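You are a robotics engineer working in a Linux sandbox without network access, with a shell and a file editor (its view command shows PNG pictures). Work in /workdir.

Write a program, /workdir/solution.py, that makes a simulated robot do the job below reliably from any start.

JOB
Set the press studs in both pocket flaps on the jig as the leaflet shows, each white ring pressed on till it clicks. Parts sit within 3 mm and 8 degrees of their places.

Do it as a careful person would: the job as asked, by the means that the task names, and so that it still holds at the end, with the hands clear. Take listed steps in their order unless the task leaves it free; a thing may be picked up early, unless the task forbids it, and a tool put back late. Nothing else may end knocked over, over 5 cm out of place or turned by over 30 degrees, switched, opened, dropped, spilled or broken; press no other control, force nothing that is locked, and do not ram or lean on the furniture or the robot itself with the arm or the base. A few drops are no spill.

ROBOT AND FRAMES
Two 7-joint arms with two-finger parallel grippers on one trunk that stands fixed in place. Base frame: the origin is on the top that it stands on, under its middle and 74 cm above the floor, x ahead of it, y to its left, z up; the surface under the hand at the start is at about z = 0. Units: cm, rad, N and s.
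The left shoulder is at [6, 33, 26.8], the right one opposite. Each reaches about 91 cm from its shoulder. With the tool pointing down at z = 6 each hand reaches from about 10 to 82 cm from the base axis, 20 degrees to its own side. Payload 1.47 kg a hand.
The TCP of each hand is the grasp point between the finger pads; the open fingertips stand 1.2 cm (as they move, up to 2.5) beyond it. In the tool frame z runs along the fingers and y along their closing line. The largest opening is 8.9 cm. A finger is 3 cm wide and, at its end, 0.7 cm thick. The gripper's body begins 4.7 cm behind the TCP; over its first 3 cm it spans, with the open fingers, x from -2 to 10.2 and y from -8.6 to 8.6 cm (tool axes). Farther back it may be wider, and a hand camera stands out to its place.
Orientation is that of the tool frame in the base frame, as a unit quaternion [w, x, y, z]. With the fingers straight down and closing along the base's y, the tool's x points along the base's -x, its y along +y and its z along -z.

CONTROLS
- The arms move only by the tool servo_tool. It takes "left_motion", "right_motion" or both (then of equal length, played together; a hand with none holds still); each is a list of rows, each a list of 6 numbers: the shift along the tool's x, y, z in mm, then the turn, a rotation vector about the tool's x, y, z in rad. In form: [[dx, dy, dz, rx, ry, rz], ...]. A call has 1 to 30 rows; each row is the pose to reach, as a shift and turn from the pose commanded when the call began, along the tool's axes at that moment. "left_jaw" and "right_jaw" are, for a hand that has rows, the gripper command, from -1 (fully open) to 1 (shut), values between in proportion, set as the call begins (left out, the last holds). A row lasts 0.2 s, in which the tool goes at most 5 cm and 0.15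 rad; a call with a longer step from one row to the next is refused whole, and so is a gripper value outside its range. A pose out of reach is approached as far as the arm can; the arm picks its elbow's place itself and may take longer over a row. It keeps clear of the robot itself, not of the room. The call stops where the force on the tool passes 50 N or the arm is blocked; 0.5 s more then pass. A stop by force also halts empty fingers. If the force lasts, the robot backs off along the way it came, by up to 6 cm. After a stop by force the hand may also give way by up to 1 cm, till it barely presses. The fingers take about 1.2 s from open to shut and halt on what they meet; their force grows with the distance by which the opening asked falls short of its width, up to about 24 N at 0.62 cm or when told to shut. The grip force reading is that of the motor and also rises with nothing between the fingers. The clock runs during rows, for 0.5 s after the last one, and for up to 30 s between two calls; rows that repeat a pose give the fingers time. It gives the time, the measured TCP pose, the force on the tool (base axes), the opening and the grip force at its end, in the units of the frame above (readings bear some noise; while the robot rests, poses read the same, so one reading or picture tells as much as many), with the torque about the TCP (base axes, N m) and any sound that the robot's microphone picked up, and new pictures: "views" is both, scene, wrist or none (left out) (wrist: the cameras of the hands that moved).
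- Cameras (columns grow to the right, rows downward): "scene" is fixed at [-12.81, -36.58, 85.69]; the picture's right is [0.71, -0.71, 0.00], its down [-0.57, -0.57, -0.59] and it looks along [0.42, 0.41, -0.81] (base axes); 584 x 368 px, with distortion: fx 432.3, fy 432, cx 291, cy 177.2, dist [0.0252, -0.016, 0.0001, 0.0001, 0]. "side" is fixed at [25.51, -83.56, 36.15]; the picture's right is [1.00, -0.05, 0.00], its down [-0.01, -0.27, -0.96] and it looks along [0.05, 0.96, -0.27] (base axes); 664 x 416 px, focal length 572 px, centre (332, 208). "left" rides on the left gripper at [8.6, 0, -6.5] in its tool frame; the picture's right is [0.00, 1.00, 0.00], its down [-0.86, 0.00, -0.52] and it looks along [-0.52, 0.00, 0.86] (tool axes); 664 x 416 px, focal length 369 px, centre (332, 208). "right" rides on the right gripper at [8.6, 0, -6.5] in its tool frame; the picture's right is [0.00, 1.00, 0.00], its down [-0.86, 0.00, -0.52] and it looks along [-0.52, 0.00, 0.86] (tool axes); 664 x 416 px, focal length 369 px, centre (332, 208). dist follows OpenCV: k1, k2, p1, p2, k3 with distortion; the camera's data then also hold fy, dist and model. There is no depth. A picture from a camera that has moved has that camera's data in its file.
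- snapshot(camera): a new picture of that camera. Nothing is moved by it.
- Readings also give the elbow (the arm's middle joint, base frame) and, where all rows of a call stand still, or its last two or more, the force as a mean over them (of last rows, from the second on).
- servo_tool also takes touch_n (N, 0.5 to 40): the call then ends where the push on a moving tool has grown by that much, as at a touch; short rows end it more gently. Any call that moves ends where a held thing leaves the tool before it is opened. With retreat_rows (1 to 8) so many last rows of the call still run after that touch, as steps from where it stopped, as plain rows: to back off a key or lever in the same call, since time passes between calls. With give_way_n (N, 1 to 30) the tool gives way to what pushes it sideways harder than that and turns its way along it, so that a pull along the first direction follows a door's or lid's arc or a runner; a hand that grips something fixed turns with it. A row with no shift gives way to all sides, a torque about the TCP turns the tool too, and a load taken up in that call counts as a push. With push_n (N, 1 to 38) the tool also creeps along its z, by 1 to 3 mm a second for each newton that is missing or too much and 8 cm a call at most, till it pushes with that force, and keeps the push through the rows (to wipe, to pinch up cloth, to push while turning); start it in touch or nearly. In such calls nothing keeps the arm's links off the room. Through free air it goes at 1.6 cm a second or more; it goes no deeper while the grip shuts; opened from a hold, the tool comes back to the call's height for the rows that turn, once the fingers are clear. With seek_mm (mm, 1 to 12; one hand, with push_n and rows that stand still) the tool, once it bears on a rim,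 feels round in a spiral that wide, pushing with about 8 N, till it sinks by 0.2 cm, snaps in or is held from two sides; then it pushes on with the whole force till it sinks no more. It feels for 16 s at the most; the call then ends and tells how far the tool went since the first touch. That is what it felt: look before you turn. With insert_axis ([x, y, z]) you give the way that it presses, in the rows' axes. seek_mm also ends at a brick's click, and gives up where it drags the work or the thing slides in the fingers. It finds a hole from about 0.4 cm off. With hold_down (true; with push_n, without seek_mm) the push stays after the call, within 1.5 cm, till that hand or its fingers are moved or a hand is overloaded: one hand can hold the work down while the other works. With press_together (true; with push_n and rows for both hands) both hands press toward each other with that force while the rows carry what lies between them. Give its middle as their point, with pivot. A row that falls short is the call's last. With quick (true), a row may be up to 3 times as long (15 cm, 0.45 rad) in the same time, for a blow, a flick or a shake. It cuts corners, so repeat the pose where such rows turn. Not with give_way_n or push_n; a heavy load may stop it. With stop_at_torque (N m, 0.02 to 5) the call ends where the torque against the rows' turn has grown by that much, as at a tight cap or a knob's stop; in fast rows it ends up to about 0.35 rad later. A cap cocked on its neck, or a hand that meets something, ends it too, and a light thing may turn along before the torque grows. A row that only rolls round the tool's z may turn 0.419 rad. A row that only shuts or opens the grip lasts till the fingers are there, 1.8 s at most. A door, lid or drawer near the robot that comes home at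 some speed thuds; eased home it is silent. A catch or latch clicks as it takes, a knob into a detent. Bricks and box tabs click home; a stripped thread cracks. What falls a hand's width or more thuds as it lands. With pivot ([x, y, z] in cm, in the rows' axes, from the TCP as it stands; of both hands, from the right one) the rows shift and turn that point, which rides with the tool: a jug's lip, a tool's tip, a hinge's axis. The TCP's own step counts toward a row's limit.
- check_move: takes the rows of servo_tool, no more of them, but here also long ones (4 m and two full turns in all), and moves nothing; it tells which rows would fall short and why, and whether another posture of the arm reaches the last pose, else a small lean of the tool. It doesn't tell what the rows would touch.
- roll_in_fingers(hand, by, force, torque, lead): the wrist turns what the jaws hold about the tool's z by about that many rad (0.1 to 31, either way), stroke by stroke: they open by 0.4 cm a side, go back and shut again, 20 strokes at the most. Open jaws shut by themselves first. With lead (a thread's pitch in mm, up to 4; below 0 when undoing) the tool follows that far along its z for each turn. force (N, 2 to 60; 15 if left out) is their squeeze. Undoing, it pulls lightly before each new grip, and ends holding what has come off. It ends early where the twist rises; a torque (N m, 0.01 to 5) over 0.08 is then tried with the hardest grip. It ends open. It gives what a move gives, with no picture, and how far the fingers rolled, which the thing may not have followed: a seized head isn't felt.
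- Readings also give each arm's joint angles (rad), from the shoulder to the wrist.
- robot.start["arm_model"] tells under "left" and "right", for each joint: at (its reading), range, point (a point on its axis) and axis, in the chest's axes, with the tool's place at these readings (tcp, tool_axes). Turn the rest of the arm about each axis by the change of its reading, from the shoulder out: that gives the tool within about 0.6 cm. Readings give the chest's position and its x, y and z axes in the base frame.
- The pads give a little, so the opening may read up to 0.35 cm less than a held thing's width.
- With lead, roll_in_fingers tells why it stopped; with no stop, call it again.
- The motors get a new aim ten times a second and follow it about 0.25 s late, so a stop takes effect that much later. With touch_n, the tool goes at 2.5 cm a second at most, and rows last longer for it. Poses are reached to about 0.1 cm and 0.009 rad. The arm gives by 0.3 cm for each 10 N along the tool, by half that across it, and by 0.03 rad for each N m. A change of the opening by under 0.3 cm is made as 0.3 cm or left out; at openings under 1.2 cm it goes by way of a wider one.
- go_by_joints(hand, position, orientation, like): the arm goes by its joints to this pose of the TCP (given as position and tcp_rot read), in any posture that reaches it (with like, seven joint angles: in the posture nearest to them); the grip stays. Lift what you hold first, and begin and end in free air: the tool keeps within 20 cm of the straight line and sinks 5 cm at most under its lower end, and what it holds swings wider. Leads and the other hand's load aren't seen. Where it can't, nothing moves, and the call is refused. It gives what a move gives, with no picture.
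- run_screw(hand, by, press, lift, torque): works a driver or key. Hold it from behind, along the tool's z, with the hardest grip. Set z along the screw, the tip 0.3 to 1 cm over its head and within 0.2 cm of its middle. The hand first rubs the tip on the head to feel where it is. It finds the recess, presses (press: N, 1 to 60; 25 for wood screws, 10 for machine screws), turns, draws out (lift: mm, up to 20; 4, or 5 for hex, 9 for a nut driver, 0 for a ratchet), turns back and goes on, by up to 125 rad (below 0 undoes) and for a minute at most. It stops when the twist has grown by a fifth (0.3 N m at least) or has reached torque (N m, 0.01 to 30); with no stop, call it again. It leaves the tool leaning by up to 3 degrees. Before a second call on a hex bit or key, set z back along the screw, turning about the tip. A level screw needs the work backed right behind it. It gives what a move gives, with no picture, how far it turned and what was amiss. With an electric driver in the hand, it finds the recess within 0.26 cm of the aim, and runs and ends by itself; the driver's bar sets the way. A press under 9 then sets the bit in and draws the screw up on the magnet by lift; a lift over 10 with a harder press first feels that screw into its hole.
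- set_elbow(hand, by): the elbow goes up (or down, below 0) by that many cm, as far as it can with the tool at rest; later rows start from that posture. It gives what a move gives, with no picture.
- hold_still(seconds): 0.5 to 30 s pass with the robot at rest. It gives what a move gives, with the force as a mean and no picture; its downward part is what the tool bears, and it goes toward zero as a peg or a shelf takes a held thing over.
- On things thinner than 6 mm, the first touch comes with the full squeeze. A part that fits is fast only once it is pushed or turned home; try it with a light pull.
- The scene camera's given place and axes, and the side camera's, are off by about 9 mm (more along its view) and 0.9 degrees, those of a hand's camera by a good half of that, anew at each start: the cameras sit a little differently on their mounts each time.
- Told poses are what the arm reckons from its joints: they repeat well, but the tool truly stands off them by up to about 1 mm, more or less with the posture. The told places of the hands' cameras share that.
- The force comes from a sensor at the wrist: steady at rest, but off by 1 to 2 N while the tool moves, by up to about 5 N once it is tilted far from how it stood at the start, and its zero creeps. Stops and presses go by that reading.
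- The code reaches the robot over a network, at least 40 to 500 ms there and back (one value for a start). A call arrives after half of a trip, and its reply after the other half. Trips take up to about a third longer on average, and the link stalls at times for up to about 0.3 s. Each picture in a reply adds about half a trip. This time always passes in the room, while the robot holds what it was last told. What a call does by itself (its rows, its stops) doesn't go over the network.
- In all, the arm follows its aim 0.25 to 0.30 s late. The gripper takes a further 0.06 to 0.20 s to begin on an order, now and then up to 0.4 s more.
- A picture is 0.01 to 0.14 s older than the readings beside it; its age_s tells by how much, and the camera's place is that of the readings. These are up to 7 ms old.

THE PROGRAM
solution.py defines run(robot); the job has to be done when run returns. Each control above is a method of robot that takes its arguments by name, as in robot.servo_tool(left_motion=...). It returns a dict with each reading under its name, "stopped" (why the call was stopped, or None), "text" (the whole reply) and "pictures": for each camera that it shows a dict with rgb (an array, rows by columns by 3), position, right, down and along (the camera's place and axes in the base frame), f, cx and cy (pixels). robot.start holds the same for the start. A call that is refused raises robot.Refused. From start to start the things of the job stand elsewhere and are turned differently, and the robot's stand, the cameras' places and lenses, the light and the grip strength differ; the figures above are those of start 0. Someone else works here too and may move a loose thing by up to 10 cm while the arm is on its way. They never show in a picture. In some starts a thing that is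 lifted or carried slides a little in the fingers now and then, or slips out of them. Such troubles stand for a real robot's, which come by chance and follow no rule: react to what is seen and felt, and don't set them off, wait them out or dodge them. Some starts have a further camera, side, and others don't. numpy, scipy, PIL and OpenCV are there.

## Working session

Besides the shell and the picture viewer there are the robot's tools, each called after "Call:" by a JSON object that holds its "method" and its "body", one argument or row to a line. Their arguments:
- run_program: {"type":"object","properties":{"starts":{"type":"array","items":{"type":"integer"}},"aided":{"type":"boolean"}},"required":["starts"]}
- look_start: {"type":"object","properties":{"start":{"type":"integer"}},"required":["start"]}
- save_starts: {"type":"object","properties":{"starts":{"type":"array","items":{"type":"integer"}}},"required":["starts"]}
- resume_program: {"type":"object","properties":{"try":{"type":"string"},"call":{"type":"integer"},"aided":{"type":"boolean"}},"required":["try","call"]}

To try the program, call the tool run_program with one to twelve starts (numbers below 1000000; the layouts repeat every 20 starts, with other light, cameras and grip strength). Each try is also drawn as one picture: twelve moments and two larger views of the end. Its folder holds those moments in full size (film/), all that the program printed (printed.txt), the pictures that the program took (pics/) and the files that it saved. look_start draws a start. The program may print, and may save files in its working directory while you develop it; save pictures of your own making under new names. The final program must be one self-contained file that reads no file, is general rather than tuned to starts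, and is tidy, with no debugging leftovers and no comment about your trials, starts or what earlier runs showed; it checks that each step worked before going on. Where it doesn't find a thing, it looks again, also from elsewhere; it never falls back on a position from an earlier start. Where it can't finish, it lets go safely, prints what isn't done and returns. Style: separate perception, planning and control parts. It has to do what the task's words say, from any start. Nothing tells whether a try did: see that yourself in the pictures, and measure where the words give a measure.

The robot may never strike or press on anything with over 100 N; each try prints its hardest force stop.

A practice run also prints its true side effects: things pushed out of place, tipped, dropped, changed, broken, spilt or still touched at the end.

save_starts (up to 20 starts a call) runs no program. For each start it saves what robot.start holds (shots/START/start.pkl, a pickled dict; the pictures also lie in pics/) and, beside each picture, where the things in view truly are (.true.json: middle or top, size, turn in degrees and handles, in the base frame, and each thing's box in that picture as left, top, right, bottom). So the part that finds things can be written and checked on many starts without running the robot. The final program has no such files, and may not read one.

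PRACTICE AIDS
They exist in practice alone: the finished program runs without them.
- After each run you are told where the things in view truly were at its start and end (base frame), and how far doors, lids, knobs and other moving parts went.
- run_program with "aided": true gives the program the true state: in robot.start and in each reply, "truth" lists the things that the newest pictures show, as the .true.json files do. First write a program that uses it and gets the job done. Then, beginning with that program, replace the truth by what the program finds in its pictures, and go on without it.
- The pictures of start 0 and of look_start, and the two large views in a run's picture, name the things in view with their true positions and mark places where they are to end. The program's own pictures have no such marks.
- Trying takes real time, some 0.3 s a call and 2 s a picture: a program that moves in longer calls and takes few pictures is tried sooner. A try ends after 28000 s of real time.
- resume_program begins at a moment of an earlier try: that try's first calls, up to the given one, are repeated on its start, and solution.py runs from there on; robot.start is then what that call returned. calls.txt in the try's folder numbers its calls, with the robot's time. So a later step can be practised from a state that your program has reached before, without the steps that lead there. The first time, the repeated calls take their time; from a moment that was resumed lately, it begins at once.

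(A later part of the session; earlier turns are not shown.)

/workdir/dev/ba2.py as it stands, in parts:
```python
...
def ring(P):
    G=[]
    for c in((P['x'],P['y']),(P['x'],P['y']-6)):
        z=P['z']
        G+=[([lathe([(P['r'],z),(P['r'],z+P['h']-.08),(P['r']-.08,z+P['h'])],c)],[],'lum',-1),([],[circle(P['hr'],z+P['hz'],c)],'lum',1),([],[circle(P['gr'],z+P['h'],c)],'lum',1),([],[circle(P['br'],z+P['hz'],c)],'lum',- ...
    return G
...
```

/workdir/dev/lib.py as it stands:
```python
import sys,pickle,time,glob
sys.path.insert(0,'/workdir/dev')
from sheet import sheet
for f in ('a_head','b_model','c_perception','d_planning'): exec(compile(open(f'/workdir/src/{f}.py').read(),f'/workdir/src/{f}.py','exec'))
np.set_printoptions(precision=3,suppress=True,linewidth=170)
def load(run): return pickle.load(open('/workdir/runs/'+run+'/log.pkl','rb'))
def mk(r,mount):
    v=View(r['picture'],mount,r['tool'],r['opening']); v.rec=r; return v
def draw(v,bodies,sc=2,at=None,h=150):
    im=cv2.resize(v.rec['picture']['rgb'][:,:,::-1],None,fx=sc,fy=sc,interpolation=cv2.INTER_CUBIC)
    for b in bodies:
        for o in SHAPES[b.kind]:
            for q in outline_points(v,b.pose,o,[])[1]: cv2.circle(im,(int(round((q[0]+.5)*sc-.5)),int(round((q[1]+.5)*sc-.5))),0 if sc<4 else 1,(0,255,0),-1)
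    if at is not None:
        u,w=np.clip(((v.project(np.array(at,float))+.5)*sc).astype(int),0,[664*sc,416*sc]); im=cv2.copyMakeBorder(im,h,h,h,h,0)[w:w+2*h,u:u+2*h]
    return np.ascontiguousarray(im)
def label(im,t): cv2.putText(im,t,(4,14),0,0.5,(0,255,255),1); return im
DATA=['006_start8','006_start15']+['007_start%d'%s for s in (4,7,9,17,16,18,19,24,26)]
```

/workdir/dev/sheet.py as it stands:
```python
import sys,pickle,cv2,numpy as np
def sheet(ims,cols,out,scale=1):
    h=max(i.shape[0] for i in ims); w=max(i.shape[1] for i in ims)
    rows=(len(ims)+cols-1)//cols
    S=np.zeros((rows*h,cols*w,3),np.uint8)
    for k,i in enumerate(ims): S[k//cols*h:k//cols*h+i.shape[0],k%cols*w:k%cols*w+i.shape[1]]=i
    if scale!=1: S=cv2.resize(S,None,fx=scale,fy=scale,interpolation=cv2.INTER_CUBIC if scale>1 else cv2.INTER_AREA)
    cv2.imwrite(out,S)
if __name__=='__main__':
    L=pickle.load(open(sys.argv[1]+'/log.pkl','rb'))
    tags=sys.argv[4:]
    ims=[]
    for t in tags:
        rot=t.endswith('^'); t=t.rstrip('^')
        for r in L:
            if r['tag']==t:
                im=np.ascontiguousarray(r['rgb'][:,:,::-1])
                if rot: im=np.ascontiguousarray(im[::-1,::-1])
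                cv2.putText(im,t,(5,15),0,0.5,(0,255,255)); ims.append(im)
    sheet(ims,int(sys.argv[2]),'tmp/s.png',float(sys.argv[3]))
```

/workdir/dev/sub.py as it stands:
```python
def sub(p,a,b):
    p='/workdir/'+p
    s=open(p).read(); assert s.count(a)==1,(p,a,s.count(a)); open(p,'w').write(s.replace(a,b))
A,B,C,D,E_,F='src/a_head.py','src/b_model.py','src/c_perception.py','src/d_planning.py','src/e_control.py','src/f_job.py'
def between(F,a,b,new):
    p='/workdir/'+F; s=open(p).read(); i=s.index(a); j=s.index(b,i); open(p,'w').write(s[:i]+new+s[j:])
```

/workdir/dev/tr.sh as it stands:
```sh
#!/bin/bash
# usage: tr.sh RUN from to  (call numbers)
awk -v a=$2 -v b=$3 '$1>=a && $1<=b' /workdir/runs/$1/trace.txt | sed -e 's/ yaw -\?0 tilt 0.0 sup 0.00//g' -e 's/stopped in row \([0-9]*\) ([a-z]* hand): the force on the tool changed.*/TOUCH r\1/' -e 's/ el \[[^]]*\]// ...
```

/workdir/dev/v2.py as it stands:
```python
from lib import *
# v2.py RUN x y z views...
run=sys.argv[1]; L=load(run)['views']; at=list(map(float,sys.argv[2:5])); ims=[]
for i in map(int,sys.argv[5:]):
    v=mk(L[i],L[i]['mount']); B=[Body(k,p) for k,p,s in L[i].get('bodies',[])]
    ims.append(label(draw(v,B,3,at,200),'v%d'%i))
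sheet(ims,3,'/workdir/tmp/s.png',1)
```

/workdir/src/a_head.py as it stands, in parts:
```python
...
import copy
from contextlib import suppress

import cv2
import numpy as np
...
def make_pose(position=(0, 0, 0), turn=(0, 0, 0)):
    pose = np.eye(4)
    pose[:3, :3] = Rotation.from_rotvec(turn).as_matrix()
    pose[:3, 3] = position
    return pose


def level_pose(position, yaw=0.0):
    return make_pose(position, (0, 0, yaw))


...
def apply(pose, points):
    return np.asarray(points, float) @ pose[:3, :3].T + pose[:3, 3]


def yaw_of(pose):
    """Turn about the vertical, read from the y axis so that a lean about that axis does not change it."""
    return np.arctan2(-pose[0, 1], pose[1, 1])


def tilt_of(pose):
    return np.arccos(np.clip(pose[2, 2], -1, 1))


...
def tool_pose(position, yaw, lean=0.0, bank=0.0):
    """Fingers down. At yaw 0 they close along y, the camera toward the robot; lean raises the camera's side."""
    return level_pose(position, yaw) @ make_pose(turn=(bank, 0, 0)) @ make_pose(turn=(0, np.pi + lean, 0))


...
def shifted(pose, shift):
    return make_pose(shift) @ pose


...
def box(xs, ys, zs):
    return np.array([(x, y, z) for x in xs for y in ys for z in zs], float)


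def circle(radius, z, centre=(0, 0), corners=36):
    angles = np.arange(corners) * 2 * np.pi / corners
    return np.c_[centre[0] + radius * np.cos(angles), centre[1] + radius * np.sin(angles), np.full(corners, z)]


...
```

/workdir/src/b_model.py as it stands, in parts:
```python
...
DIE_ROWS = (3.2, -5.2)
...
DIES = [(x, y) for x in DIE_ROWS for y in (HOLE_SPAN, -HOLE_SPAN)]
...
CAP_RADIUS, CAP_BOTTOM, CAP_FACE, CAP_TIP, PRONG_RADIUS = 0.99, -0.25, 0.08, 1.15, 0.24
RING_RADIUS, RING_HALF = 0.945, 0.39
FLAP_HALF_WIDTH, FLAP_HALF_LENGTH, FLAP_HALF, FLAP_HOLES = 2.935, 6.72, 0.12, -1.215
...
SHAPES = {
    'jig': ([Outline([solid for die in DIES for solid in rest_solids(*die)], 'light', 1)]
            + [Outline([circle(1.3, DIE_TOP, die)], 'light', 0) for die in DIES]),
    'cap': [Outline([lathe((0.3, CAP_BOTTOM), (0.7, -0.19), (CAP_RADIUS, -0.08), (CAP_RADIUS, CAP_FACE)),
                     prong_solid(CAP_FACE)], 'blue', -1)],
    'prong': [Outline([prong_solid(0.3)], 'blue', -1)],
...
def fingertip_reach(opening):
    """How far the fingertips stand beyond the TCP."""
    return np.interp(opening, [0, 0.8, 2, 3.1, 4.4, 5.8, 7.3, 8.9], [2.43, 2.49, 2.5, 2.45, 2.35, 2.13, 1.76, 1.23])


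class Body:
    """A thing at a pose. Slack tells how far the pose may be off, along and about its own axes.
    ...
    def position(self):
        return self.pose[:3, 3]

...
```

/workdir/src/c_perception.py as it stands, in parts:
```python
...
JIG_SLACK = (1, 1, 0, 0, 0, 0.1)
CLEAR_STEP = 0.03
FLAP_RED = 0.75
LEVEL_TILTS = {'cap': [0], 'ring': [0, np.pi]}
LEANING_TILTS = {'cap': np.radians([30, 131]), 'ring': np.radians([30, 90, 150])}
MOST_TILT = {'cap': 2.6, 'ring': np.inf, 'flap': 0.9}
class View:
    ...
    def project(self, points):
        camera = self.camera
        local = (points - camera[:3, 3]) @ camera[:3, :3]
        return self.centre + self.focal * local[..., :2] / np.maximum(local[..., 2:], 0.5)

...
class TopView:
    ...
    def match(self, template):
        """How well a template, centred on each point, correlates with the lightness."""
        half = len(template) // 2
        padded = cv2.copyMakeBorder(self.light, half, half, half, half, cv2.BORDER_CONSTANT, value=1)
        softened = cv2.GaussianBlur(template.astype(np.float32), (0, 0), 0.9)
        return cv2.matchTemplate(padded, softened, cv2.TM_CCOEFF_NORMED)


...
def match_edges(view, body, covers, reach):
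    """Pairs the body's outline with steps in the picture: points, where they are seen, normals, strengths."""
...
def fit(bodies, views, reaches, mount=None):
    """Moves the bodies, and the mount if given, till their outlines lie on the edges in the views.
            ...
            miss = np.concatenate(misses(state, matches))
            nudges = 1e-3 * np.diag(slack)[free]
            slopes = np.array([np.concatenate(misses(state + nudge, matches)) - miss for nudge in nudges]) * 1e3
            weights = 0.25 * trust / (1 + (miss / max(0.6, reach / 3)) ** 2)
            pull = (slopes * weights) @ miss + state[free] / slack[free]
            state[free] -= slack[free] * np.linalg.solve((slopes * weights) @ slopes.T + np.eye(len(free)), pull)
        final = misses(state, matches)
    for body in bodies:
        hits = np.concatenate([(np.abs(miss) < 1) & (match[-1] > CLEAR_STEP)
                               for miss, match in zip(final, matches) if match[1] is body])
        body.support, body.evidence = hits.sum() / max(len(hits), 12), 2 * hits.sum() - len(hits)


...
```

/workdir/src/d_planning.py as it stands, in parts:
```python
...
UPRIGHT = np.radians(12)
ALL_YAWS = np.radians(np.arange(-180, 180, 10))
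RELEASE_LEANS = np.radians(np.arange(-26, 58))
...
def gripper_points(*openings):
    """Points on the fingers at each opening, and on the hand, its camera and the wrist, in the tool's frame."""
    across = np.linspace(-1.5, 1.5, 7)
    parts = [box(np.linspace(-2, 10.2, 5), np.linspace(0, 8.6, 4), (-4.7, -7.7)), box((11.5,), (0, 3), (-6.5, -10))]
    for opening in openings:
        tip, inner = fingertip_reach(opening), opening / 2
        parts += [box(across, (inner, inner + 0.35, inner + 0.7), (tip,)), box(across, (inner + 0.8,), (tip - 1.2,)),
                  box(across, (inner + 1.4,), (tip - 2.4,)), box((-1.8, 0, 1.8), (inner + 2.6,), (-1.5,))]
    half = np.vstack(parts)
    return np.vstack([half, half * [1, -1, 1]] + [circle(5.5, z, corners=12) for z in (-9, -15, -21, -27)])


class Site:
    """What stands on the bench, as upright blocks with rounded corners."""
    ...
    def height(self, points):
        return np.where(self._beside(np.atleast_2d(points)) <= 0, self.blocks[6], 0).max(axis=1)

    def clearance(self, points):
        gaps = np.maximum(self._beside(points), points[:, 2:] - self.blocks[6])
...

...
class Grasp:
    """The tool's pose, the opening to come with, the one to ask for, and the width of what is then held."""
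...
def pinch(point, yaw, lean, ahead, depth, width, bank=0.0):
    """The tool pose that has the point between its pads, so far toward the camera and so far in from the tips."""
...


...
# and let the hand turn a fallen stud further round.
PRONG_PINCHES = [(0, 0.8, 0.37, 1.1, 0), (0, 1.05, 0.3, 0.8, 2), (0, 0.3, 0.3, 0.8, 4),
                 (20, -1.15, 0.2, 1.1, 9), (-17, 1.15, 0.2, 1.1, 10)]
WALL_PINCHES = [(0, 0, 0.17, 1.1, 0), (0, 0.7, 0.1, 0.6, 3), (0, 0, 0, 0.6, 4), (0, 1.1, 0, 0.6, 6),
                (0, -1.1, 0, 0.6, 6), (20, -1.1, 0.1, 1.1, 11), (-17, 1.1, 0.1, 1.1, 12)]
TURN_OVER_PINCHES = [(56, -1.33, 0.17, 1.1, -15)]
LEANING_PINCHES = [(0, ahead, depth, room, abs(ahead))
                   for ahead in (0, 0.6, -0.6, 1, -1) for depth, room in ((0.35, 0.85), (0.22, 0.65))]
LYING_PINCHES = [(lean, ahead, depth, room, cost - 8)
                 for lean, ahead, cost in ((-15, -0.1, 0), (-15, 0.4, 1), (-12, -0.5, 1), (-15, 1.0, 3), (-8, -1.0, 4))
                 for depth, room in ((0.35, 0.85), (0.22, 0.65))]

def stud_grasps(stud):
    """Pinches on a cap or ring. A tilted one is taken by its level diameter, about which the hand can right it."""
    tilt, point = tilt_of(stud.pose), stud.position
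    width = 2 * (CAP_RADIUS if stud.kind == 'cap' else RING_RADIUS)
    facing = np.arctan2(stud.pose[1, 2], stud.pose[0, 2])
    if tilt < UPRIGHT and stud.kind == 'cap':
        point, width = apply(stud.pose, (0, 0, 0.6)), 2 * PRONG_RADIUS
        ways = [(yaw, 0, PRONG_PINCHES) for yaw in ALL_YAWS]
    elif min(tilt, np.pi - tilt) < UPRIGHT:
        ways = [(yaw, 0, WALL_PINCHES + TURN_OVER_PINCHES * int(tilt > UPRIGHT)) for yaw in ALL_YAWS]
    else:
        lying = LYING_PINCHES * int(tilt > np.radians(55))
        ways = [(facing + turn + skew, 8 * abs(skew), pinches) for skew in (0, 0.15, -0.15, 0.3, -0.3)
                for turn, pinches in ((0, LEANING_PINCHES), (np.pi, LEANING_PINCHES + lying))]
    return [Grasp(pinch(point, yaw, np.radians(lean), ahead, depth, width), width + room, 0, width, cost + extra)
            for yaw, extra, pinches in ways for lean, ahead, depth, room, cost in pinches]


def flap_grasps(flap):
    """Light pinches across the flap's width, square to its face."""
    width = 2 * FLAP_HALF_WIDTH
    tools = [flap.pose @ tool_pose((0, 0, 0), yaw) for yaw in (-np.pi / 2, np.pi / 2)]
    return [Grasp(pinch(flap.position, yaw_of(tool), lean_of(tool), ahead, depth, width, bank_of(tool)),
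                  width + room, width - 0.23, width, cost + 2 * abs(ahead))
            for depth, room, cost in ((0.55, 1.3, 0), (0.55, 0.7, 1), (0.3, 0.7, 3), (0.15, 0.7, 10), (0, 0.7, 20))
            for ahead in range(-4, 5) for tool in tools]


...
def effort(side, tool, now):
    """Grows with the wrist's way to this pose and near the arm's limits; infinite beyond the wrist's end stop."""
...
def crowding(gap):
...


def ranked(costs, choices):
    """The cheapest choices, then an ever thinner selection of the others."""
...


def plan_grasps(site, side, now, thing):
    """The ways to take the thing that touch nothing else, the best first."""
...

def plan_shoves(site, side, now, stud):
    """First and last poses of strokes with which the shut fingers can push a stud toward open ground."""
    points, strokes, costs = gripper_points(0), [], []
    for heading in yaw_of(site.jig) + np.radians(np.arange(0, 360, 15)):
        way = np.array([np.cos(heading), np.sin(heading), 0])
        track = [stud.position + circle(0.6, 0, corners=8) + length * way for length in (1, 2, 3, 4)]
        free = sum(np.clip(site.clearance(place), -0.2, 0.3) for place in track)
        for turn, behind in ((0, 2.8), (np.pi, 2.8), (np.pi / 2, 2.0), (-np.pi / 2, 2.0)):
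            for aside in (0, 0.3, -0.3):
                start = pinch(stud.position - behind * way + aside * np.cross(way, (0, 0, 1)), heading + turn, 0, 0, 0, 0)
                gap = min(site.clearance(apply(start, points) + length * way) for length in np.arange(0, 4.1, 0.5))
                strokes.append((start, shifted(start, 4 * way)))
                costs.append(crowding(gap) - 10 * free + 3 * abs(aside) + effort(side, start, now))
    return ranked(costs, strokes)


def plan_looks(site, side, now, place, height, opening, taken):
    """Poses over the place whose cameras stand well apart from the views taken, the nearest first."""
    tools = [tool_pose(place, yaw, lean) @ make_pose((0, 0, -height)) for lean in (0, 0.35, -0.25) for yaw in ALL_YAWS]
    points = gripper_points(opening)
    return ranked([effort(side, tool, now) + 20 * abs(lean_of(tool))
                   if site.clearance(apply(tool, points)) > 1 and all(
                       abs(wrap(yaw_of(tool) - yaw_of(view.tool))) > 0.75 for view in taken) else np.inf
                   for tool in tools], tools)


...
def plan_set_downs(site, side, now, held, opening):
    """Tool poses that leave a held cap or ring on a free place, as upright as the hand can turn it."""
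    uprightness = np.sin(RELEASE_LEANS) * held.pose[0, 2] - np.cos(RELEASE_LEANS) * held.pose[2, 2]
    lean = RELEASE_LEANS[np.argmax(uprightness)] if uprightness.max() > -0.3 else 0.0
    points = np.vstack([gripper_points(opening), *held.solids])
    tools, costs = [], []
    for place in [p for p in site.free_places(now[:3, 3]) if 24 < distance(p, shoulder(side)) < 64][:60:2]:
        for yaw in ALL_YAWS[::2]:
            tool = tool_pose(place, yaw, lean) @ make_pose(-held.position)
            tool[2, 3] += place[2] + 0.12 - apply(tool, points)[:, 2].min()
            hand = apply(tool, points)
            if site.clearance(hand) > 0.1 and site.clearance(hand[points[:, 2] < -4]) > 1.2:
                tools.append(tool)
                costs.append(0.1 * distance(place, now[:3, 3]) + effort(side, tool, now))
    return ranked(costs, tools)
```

View /workdir/tmp/s.png

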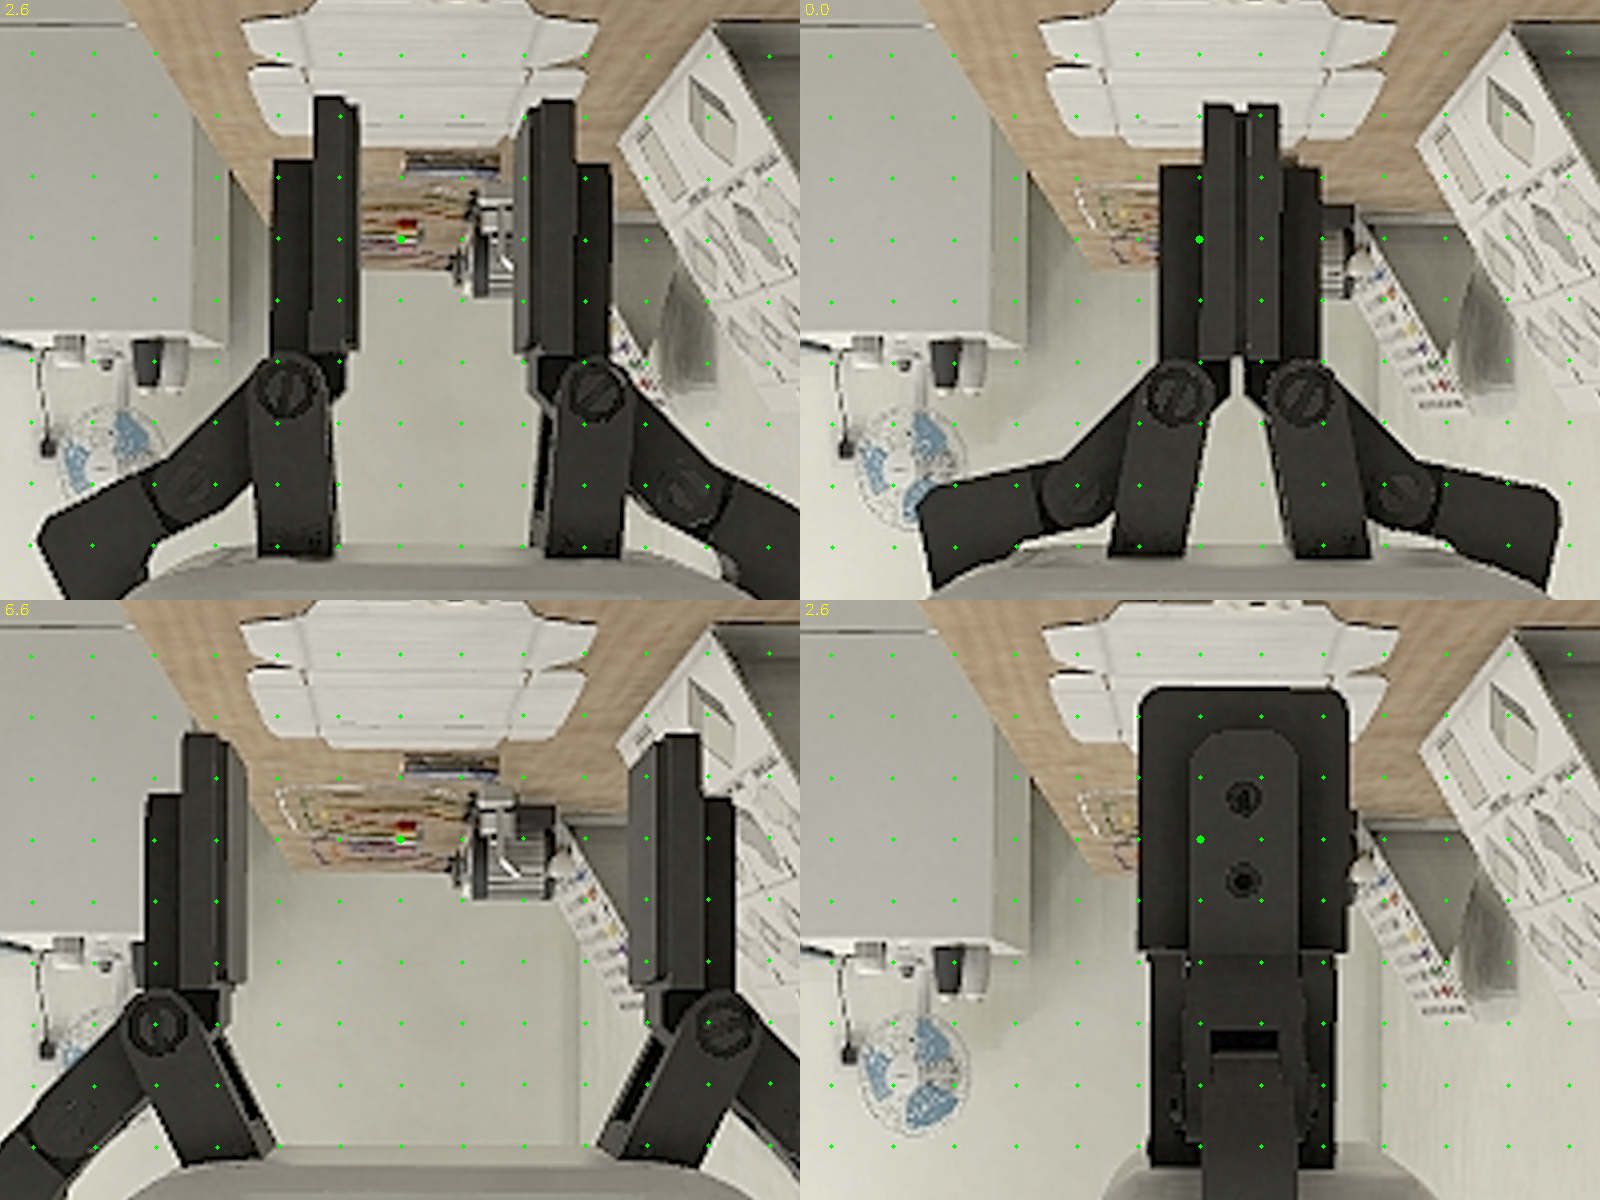

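```bash
cd /workdir/dev; ./tr.sh 018_start30 228 280 210 | grep -v "refind.*prong\|refind.*<flap\|use right" | sed -e 's/<flap[^>]*>//g' -e 's/<ring[^>]*>//g' | head -50;  ./tr.sh 018_start30 470 530 210 | grep -v "refind.*prong\|refind.*<flap\|use right" | sed -e 's/<flap[^>]*>//g' -e 's/<ring[^>]*>//g' | head -40
```

```text
228 319 servo_tool right [21.92, 3.73, 6.38] F [-0.3, 0.4, 0.2] w 1.41 0.1 None 
229 321 inspect_jig 
234 327 fit [v65 v66] [<jig [26.25 0.48 0. ] yaw -0 tilt 0.0 sup 0.90>]
234 327 refind [v65 v66] <cap [21.1 3.71 3.61] yaw -0 tilt 0.2 sup 1.00> step [ 0.04 0.01 0.06 -0. 0. -0. ]
234 327 refind [v65 v66] <cap [29.42 3.64 3.57] yaw -0 tilt 2.7 sup 0.96> step [-0.04 -0.03 0.02 0. 0.05 -0. ]
234 327 refind [v65 v66] <cap [29.41 -2.74 3.54] yaw -0 tilt 3.6 sup 0.97> step [-0.03 -0.02 -0.01 0.05 0.04 0. ]
234 327 state ccc------- jig [26.25 0.48 0. ] y-0 l0 mount [ 0.29 0.09 -1.06 -0.19 0.21 -0.68]
234 327 work_on the near right cap
234 327 fetch cap
237 332 spot_loose v67 -> [<cap [29.31 6.73 2.55]>    
237 332 take <cap [29.31 6.73 2.55]>
237 332 look_closely <cap [29.31 6.73 2.55]>
249 347 -> <cap [29.45 6.63 3.03] yaw -157 tilt 50.3 sup 0.66>
250 347 pick <cap [29.45 6.63 3.03] yaw -157 tilt 50.3 sup 0.66> <grasp [29.45 6.63 5.18] y-93 l-0 open 2.8 cost 0.0>
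252 351 truth [('cap', [29.4, 7.0, 2.8], 132, array([ 0.38, -0.07, 7.67]))]
252 351 refind [v72] <cap [29.44 6.57 3.01] yaw -157 tilt 50.3 sup 0.34> step [ 0.02 0.05 0.03 0. -0. 0. ]
252 351 -> False
252 351 -> False
255 356 spot_loose v73 -> [    <ring [ 26.68 -15.11 1.89
258 362 spot_loose v74 -> []
261 366 spot_loose v75 -> [<cap [29.16 6.87 2.55]>  ]
264 372 spot_loose v76 -> [<cap [29.44 7.09 2.55]>     <ring [ 20.73 -15.04 1
268 381 spot_loose v77 -> [<cap [29.47 6.6 2.55]>   ]
272 390 spot_loose v78 -> [<cap [29.65 6.97 2.55]>   ]
275 395 spot_loose v79 -> []
278 400 spot_loose v80 -> [    ]
278 400 !! fetch Setback('no cap could be taken')
278 400 !! work_on Setback('no cap could be taken')
278 400 inspect_jig 
470 727 spot_loose v142 -> [    ]
470 727 !! fetch Setback('no cap could be taken')
470 727 !! work_on Setback('no cap could be taken')
470 727 inspect_jig 
473 734 go_by_joints right [27.78, 0.5, 14.95] F [-0.4, 0.3, 0.3] w 1.6 0.0 [ 1.1 -0.1 -0.1 2.4 -0. 0.8 -2.1] None 
476 738 fit [v143 v144] [<jig [26.25 0.46 0. ] yaw -0 tilt 0.0 sup 0.89>]
476 738 refind [v143 v144] <cap [21.1 3.69 3.65] yaw -0 tilt 0.3 sup 1.00> step [ 0.04 0.01 0.1 -0. 0. -0. ]
476 738 refind [v143 v144] <cap [29.42 3.62 3.59] yaw -0 tilt 2.8 sup 0.98> step [-0.04 -0.03 0.04 -0. 0.05 -0. ]
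476 738 refind [v143 v144] <cap [29.41 -2.76 3.57] yaw -0 tilt 3.6 sup 1.00> step [-0.04 -0.01 0.02 0.05 0.04 0. ]
476 738 state ccc------- jig [26.25 0.46 0. ] y-0 l0 mount [ 0.29 0.09 -1.06 -0.19 0.21 -0.68]
476 738 work_on the near right cap
476 738 fetch cap
479 743 spot_loose v145 -> [<cap [29.32 6.76 2.55]>    
479 743 take <cap [29.32 6.76 2.55]>
479 743 look_closely <cap [29.32 6.76 2.55]>
491 758 -> <cap [29.45 6.62 3.05] yaw 69 tilt 129.2 sup 0.73>
492 758 pick <cap [29.45 6.62 3.05] yaw 69 tilt 129.2 sup 0.73> <grasp [29.47 7.31 5.22] y-92 l-15 open 2.6 cost -8.0>
494 762 truth [('cap', [29.4, 7.0, 2.8], 132, array([ 1.67, -0.01, 7.47]))]
494 762 refind [v150] <cap [29.44 6.61 3.08] yaw 69 tilt 129.2 sup 0.50> step [-0.01 0.02 -0.03 -0. -0. -0. ]
496 767 servo_tool right [29.47, 7.31, 5.23] F [0.2, -0.3, -0.1] w 1.99 21.2 None 
497 769 -> True
497 769 grip [-0.11 0. 2.26] axis [0.91 0. 0.41]
497 769 -> True
497 769 put_down 
501 778 let_go 
502 780 servo_tool right [42.85, 10.31, 3.63] F [-2.3, 0.8, 1.4] w 2.88 0.0 None 
506 789 go_by_joints right [26.2, 0.45, 14.99] F [-0.4, 0.4, 0.5] w 1.6 0.2 [ 1. -0.2 0. 2.5 0. 0.8 -0. ] None 
506 789 -> <cap [43.79 11.91 1.15]>
506 789 take <cap [43.79 11.91 1.15]>
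506 789 look_closely <cap [43.79 11.91 1.15]>
512 796 -> <cap [43.34 11.05 1.16] yaw -0 tilt 0.0 sup 1.00>
513 796 pick <cap [43.34 11.05 1.16] yaw -0 tilt 0.0 sup 1.00> <grasp [43.48 10.26 3.86] y-80 l-0 open 1.6 cost 0.0>
515 797 truth [('cap', [43.3, 11.1, 1.6], 0, array([ 0.83, -0.01, 7.8 ]))]
515 797 refind [v153] <cap [43.34 11.04 1.16] yaw -0 tilt 0.0 sup 1.00> step [-0. -0. -0. 0. 0. 0.]
517 802 servo_tool right [43.41, 10.28, 3.88] F [-0.3, 0.1, 0.5] w 0.48 18.7 None 
518 805 -> True
518 805 grip [0.75 0. 2.72] axis [ 0. 0. -1.]
518 805 -> True
518 805 carry_over the near right cap -0.00
520 809 truth [('cap', [21.0, -2.8, 6.8], 0, array([ 0.84, -0.02, 2.73]))]
```

```bash
cd /workdir/dev; python3 v2.py 018_start30 29.45 6.62 3.05 68 69 70 71 72 150
```

```text
(no output)
```

View /workdir/tmp/s.png

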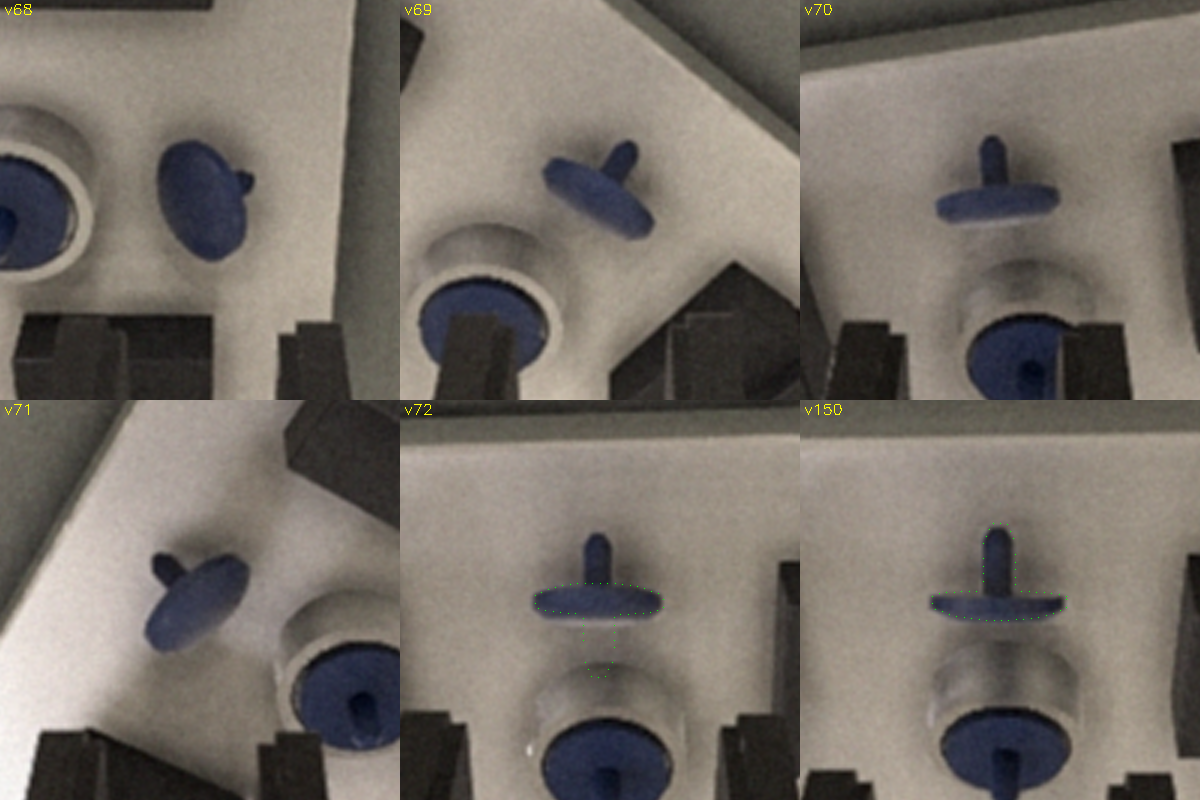

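```bash
cd /workdir/dev; cat > t19.py <<'EOF'
from lib import *
L=load('018_start30')['views']
vs={i:mk(L[i],L[i]['mount']) for i in (68,69,70,71,72,150)}
pose=L[150]['bodies'][0][1]
b=Body('cap',pose,(.3,.3,.3,.3,.3,0)); fit([b],list(vs.values()),(7,4,3,2)); print(b.position,np.degrees(tilt_of(b.pose)),b.support)
ims=[]
for i,v in vs.items():
    pts,seen,n,st=match_edges(v,b,[],3); miss=((seen-v.project(apply(b.pose,pts)))*n).sum(1)
    print(i,len(miss),np.percentile(miss,[10,50,90]),np.percentile(st,[10,50,90]))
    u,w=v.project(b.position).astype(int); ch=v.channels['blue'][w-40:w+40,u-40:u+40]
    im=cv2.cvtColor(cv2.resize(np.clip((ch+.3)*300,0,255).astype(np.uint8),None,fx=5,fy=5,interpolation=0),8)
    for p,q in zip(v.project(apply(b.pose,pts)),seen):
        cv2.circle(im,tuple(((p-[u-40,w-40]+.5)*5).astype(int)),1,(0,255,0),-1); cv2.circle(im,tuple(((q-[u-40,w-40]+.5)*5).astype(int)),1,(0,0,255),-1)
    ims.append(im)
sheet(ims,3,'/workdir/tmp/s.png',1)
EOF
python3 t19.py
```

```text
[29.379  6.632  3.101] 129.56452980269103 0.5263157894736842
68 45 [-1.801 -0.257  0.108] [0.082 0.122 0.147]
69 45 [-2.25  -0.949  0.596] [0.062 0.098 0.131]
70 46 [-1.923 -0.823  0.612] [0.071 0.089 0.125]
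71 46 [-2.067 -0.971  0.593] [0.047 0.078 0.113]
72 48 [-1.75  -0.959  0.258] [0.067 0.092 0.117]
150 52 [-2.24  -1.167  0.339] [0.067 0.095 0.118]
```

View /workdir/tmp/s.png

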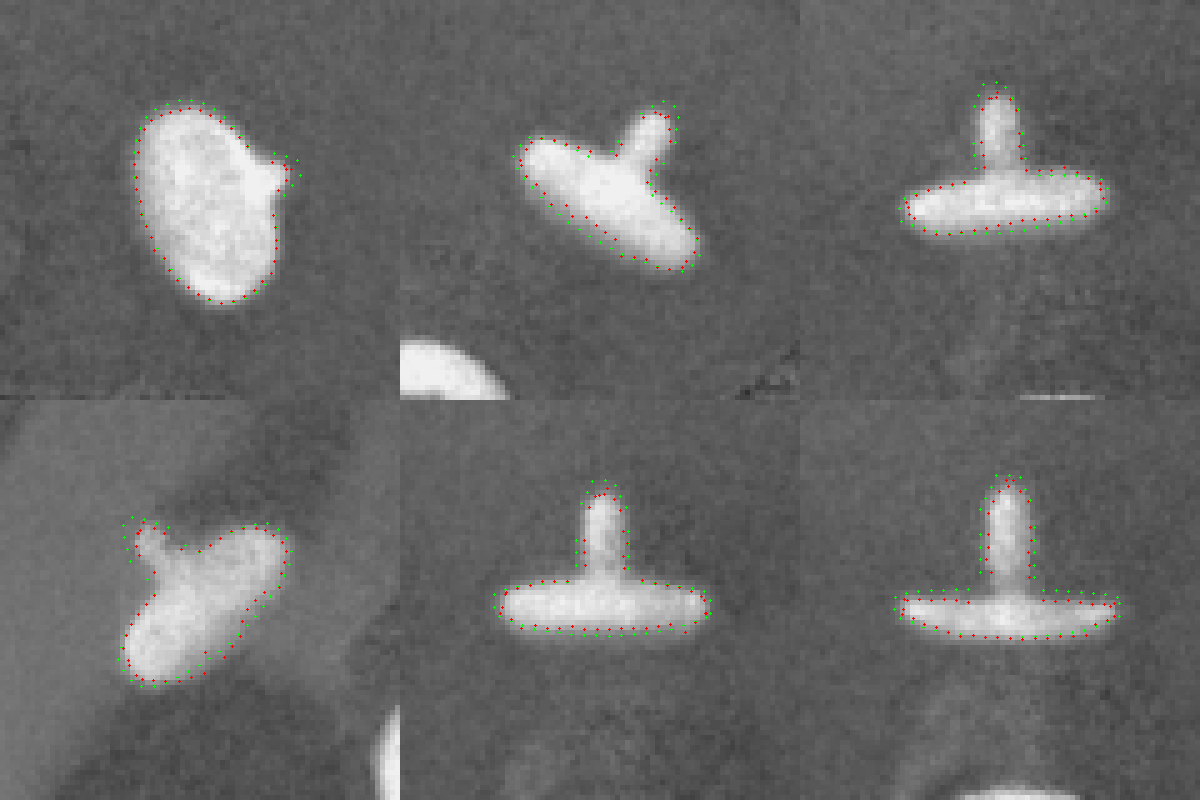

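```bash
cd /workdir/dev; cat > e12.py <<'EOF'
from sub import *
sub(C, "CLEAR_STEP = 0.03\n", "CLEAR_STEP = 0.03\nEDGE_TOLERANCE = {'light': 1.0, 'red': 1.5, 'blue': 1.7}\n")
sub(C, """        hits = np.concatenate([(np.abs(miss) < 1) & (match[-1] > CLEAR_STEP)
""", """        tolerance = EDGE_TOLERANCE[SHAPES[body.kind][0].channel]
        hits = np.concatenate([(np.abs(miss) < tolerance) & (match[-1] > CLEAR_STEP)
""")
between(D, "    across = np.linspace(-1.5, 1.5, 7)", "    half = np.vstack(parts)", """    across = np.linspace(-1.5, 1.5, 7)
    parts = [box(np.linspace(-2, 10.2, 5), np.linspace(0, 8.6, 4), (-4.7, -7.7)), box((11.5,), (0, 3), (-6.5, -10))]
    for opening in openings:
        tip, inner = fingertip_reach(opening), opening / 2
        plate = box(across, (inner, inner + 0.35, inner + 0.7), (tip, tip - 1.2))
        rib = box((-0.8, -0.3, 0.3, 0.8), (inner + 1.05, inner + 1.4), (tip - 0.68, tip - 2))
        parts += [plate, rib, box((-1.5, 0, 1.5), (inner + 1.6,), (tip - 4.2,))]
""")
EOF
python3 e12.py; cat t10.py; time python3 t10.py 018 cap 2>&1 | tail -40
```

```text
# re-measure every pair of close looks in the logs
from lib import *
import os
pat=sys.argv[1]; E=[]; only=sys.argv[2:] 
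for run in [os.path.basename(p) for p in sorted(glob.glob('/workdir/runs/'+pat+'*'))]:
    L=load(run)['views']; seen=set()
    for k in range(len(L)-1):
        if L[k]['tag']=='look_closely' and L[k+1]['tag']=='look_closely' and L[k-1]['tag']!='look_closely':
            kind={1:'cap',2:'cap',3:'ring',7:'flap'}[round(L[k]['opening'])]
            if only and kind not in only: continue
            T=[t for t in L[k]['truth'] if t['name'].endswith(kind)]
            if not T: continue
            t=min(T,key=lambda t:distance(t['centre'],L[k]['tool'][:3,3])); c=np.array(t['centre'],float)
            key=(kind,*c.round())
            if distance(c,L[k]['tool'][:3,3])>(6 if kind=='flap' else 2.5) or key in seen: continue
            seen.add(key)
            vs=[mk(r,r['mount']) for r in L[k:k+2]]; z=L[k]['tool'][2,3]-{'cap':8,'ring':7.5,'flap':11}[kind]
            t0=time.time(); sp=[nearest(SPOTTERS[kind](v,z),c,6 if kind=='flap' else 2.5) for v in vs]
            if None in sp: print(run,k,kind,c,t['tilt'],'no spot'); continue
            b=measure(sp,vs); dt=time.time()-t0
            if b is None: print(run,k,kind,c,t['tilt'],'None'); continue
            e=apply(b.pose,(0,0,.45 if kind=='cap' else 0))-c; et=np.degrees(tilt_of(b.pose))-t['tilt']; E.append(np.r_[e,et,b.support,dt])
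            if t['tilt']>4 or abs(e).max()>.22 or abs(et)>7 or b.support<.7: print(run,k,kind,c,t['tilt'],'err',e.round(2),'%.0f sup %.2f'%(et,b.support))
print(len(E),np.mean(E,0),np.std(E,0))
018_start24 7 cap [32.5 15.8  2. ] 43 err [ 0.08  0.02 -0.05] -2 sup 1.00
018_start24 25 cap [19.2 17.8  1. ] 37 err [ 0.55  0.1  -0.65] 108 sup 1.00
018_start24 39 cap [16.5 14.9  0.5] 131 err [ 0.04  0.13 -0.06] -1 sup 0.94
018_start27 19 cap [31.9  4.2  2.8] 132 err [ 0.04 -0.08 -0.11] -3 sup 0.80
018_start27 26 cap [31.1  1.9  2.8] 131 err [0.01 0.04 0.04] -0 sup 0.92
018_start27 52 cap [34.7  3.8  4.1] 10 err [0.15 0.04 0.11] -10 sup 0.96
018_start27 59 cap [32.1 20.2  1.9] 29 err [ 0.05 -0.01 -0.04] -3 sup 1.00
018_start29 26 cap [ 34.1 -12.6   4.1] 9 err [ 0.02 -0.   -0.07] -9 sup 0.98
018_start29 32 cap [ 31.8 -11.3   2.8] 132 err [0.05 0.02 0.08] -3 sup 0.92
018_start30 19 cap [29.4  7.   2.8] 132 err [ 0.11 -0.04 -0.11] -3 sup 0.87
018_start31 20 cap [29.7 -6.3  4.1] 9 err [-0.05 -0.06  0.12] -9 sup 1.00
018_start31 26 cap [29.4 -6.5  4.3] 90 err [ 0.2  -0.04 -0.1 ] -63 sup 0.66
42 [ 0.05  -0.017 -0.029  0.053  0.973  0.292] [ 0.1    0.055  0.113 19.575  0.067  0.016]
real	0m15.849s
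user	0m15.131s
sys	0m0.746s
```

```bash
cd /workdir/dev; cat > e13.py <<'EOF'
from sub import *
sub(C, "np.radians([30, 131])", "np.radians([30, 80, 131])")
sub(D, """PRONG_PINCHES = [(0, 0.8, 0.37, 1.1, 0), (0, 1.05, 0.3, 0.8, 2), (0, 0.3, 0.3, 0.8, 4),
""", """PRONG_PINCHES = [(0, 0.8, 0.37, 1.1, 0), (0, 1.05, 0.3, 0.8, 2), (0, 0.3, 0.3, 0.8, 4), (0, 0.8, 0.1, 0.7, 6),
""")
sub(D, """TURN_OVER_PINCHES = """, """FACE_PINCHES = [(0, ahead, -0.3, 0.8, 12 + abs(ahead)) for ahead in (0, 0.9, -0.9)]
TURN_OVER_PINCHES = """)
between(D, "def stud_grasps", "def flap_grasps", '''def stud_grasps(stud):
    """Pinches on a cap or ring. A tilted one is taken by its level diameter, about which the hand can right it."""
    tilt, point = tilt_of(stud.pose), stud.position
    diameter = 2 * (CAP_RADIUS if stud.kind == 'cap' else RING_RADIUS)
    facing = np.arctan2(stud.pose[1, 2], stud.pose[0, 2])
    if tilt < UPRIGHT and stud.kind == 'cap':
        point = apply(stud.pose, (0, 0, 0.6))
        ways = [(yaw, 2 * PRONG_RADIUS, 0, PRONG_PINCHES) for yaw in ALL_YAWS]
    elif is_level(stud):
        ways = [(yaw, diameter, 0, WALL_PINCHES + TURN_OVER_PINCHES * int(tilt > UPRIGHT)) for yaw in ALL_YAWS]
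    else:
        lying = LYING_PINCHES * int(tilt > np.radians(55))
        ways = [(facing + turn + skew, diameter, 8 * abs(skew), pinches) for skew in (0, 0.15, -0.15, 0.3, -0.3)
                for turn, pinches in ((0, LEANING_PINCHES), (np.pi, LEANING_PINCHES + lying))]
        if stud.kind == 'ring' and abs(tilt - np.pi / 2) < UPRIGHT:
            ways += [(facing + turn, 2 * RING_HALF, 0, FACE_PINCHES) for turn in (np.pi / 2, -np.pi / 2)]
    return [Grasp(pinch(point, yaw, np.radians(lean), ahead, depth, width), width + room, 0, width, cost + extra)
            for yaw, width, extra, pinches in ways for lean, ahead, depth, room, cost in pinches]


''')
sub(D, """def stud_grasps""", '''def is_level(thing):
    return abs(thing.pose[2, 2]) > np.cos(UPRIGHT)


def stud_grasps''')
between(D, "def plan_shoves", "def plan_looks", '''def plan_shoves(site, side, now, stud):
    """First and last poses of strokes with which the shut fingers can push a stud toward open ground."""
    points, strokes, costs = gripper_points(0), [], []
    headroom = np.vstack(stud.solids)[:, 2].max() - 0.25 - stud.position[2]
    for heading in yaw_of(site.jig) + np.radians(np.arange(0, 360, 15)):
        stroke = level_pose(stud.position, heading)
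        way = stroke[:3, 0]
        track = [stud.position + circle(0.8, 0, corners=8) + length * way for length in (1, 2, 3, 4)]
        free = sum(np.clip(site.clearance(place), -0.3, 0.2) for place in track)
        for (turn, behind), aside, above, length in product(
                ((0, 2.8), (np.pi, 2.8), (np.pi / 2, 2.3), (-np.pi / 2, 2.3)), (0, 0.4, -0.4), (0, headroom), (4, 2)):
            start = pinch(apply(stroke, (-behind, aside, above)), heading + turn, 0, 0, 0, 0)
            swept = apply(start, points[points[:, 2] > 0]) + np.arange(0, length + 0.1, 0.5)[:, None, None] * way
            gap = min(site.clearance(swept.reshape(-1, 3)), site.clearance(apply(start, points)))
            strokes.append((start, shifted(start, length * way)))
            costs.append(crowding(gap) - 10 * free + 3 * abs(aside) + 4 * above - 2 * length + effort(side, start, now))
    return ranked(costs, strokes)


''')
sub(A, "from contextlib import suppress\n", "from contextlib import suppress\nfrom itertools import product\n")
sub(D, """    lean = RELEASE_LEANS[np.argmax(uprightness)] if""", """    lean = RELEASE_LEANS[np.argmax(uprightness - 0.07 * np.abs(RELEASE_LEANS))] if""")
EOF
python3 e13.py; cat > t20.py <<'EOF'
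from lib import *
import collections
rng=np.random.default_rng(1); J=level_pose((31.2,-4.5,0)); now=tool_pose((31,-4,9),-1)
caps=[Body('cap',J@make_pose((x,y,3.55))) for x,y in DIES]; flaps=[Body('flap',J@make_pose((x-FLAP_HOLES,0,3.74))) for x in DIE_ROWS]
for kind,tilt,things,z0 in (('cap',0,caps[:3],2.3),('cap',131,caps[:3],2.3),('ring',0,caps+flaps,2.3),('ring',90,caps+flaps,2.3),('ring',180,caps+flaps,2.3),('ring',0,caps+flaps,3.86),('ring',90,caps+flaps,3.86)):
    site=Site(J,things); c=collections.Counter(); t0=time.time(); bad=[]
    while sum(c.values())<40:
        b=Body(kind,J@level_pose((*rng.uniform(-8.3,8.3,2),0),rng.uniform(0,6.3))@make_pose(turn=(0,np.radians(tilt),0)))
        b.pose[2,3]=z0+b.underside+.01
        if site.clearance(np.vstack(b.solids))<0 or abs(site.height(b.position)[0]-z0)>.1: continue
        G=plan_grasps(site,'right',now,b)
        r=('face' if G[0].width==2*RING_HALF else 'grasp') if G else 'shove' if plan_shoves(site,'right',now,b) else 'none'; c[r]+=1
        if r=='none': bad.append((b.position-J[:3,3])[:2].round(1).tolist())
    print(kind,tilt,z0,dict(c),'%.1fs'%((time.time()-t0)/40),bad[:8])
EOF
time python3 t20.py
```

```text
cap 0 2.3 {'grasp': 32, 'shove': 2, 'none': 6} 0.4s [[8.2, -4.3], [-1.3, 2.7], [-0.2, -4.8], [0.1, 4.7], [5.8, -6.2], [8.3, -3.9]]
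cap 131 2.3 {'shove': 18, 'grasp': 22} 0.7s []
ring 0 2.3 {'shove': 2, 'grasp': 37, 'none': 1} 0.4s [[0.2, 4.8]]
ring 90 2.3 {'grasp': 17, 'shove': 15, 'none': 2, 'face': 6} 0.9s [[8.3, -4.5], [8.2, -4.1]]
ring 180 2.3 {'shove': 4, 'grasp': 31, 'none': 5} 0.6s [[0.2, -4.5], [0.0, -5.5], [0.9, -4.8], [0.5, -5.3], [0.1, -1.3]]
ring 0 3.86 {'grasp': 40} 0.2s []
ring 90 3.86 {'grasp': 39, 'face': 1} 0.1s []
real	2m18.880s
user	1m52.282s
sys	0m24.880s
```

```bash
cd /workdir/dev; sed -i 's/site.clearance(np.vstack(b.solids))<0 /site.clearance(np.vstack(b.solids))<0.005 /; s/<40:/<60:/; s/\/40)/\/60)/' t20.py; sed -i "s/,('ring',0,caps+flaps,3.86),('ring',90,caps+flaps,3.86))/)/" t20.py; time python3 t20.py
```

```text
cap 0 2.3 {'grasp': 59, 'shove': 1} 0.2s []
cap 131 2.3 {'shove': 14, 'grasp': 46} 0.4s []
ring 0 2.3 {'grasp': 50, 'none': 4, 'shove': 6} 0.5s [[0.2, 1.2], [-0.0, 1.4], [0.0, -0.8], [-0.0, 0.5]]
ring 90 2.3 {'grasp': 36, 'shove': 12, 'face': 12} 0.5s []
ring 180 2.3 {'grasp': 58, 'shove': 2} 0.3s []
real	1m52.025s
user	1m32.320s
sys	0m19.771s
```

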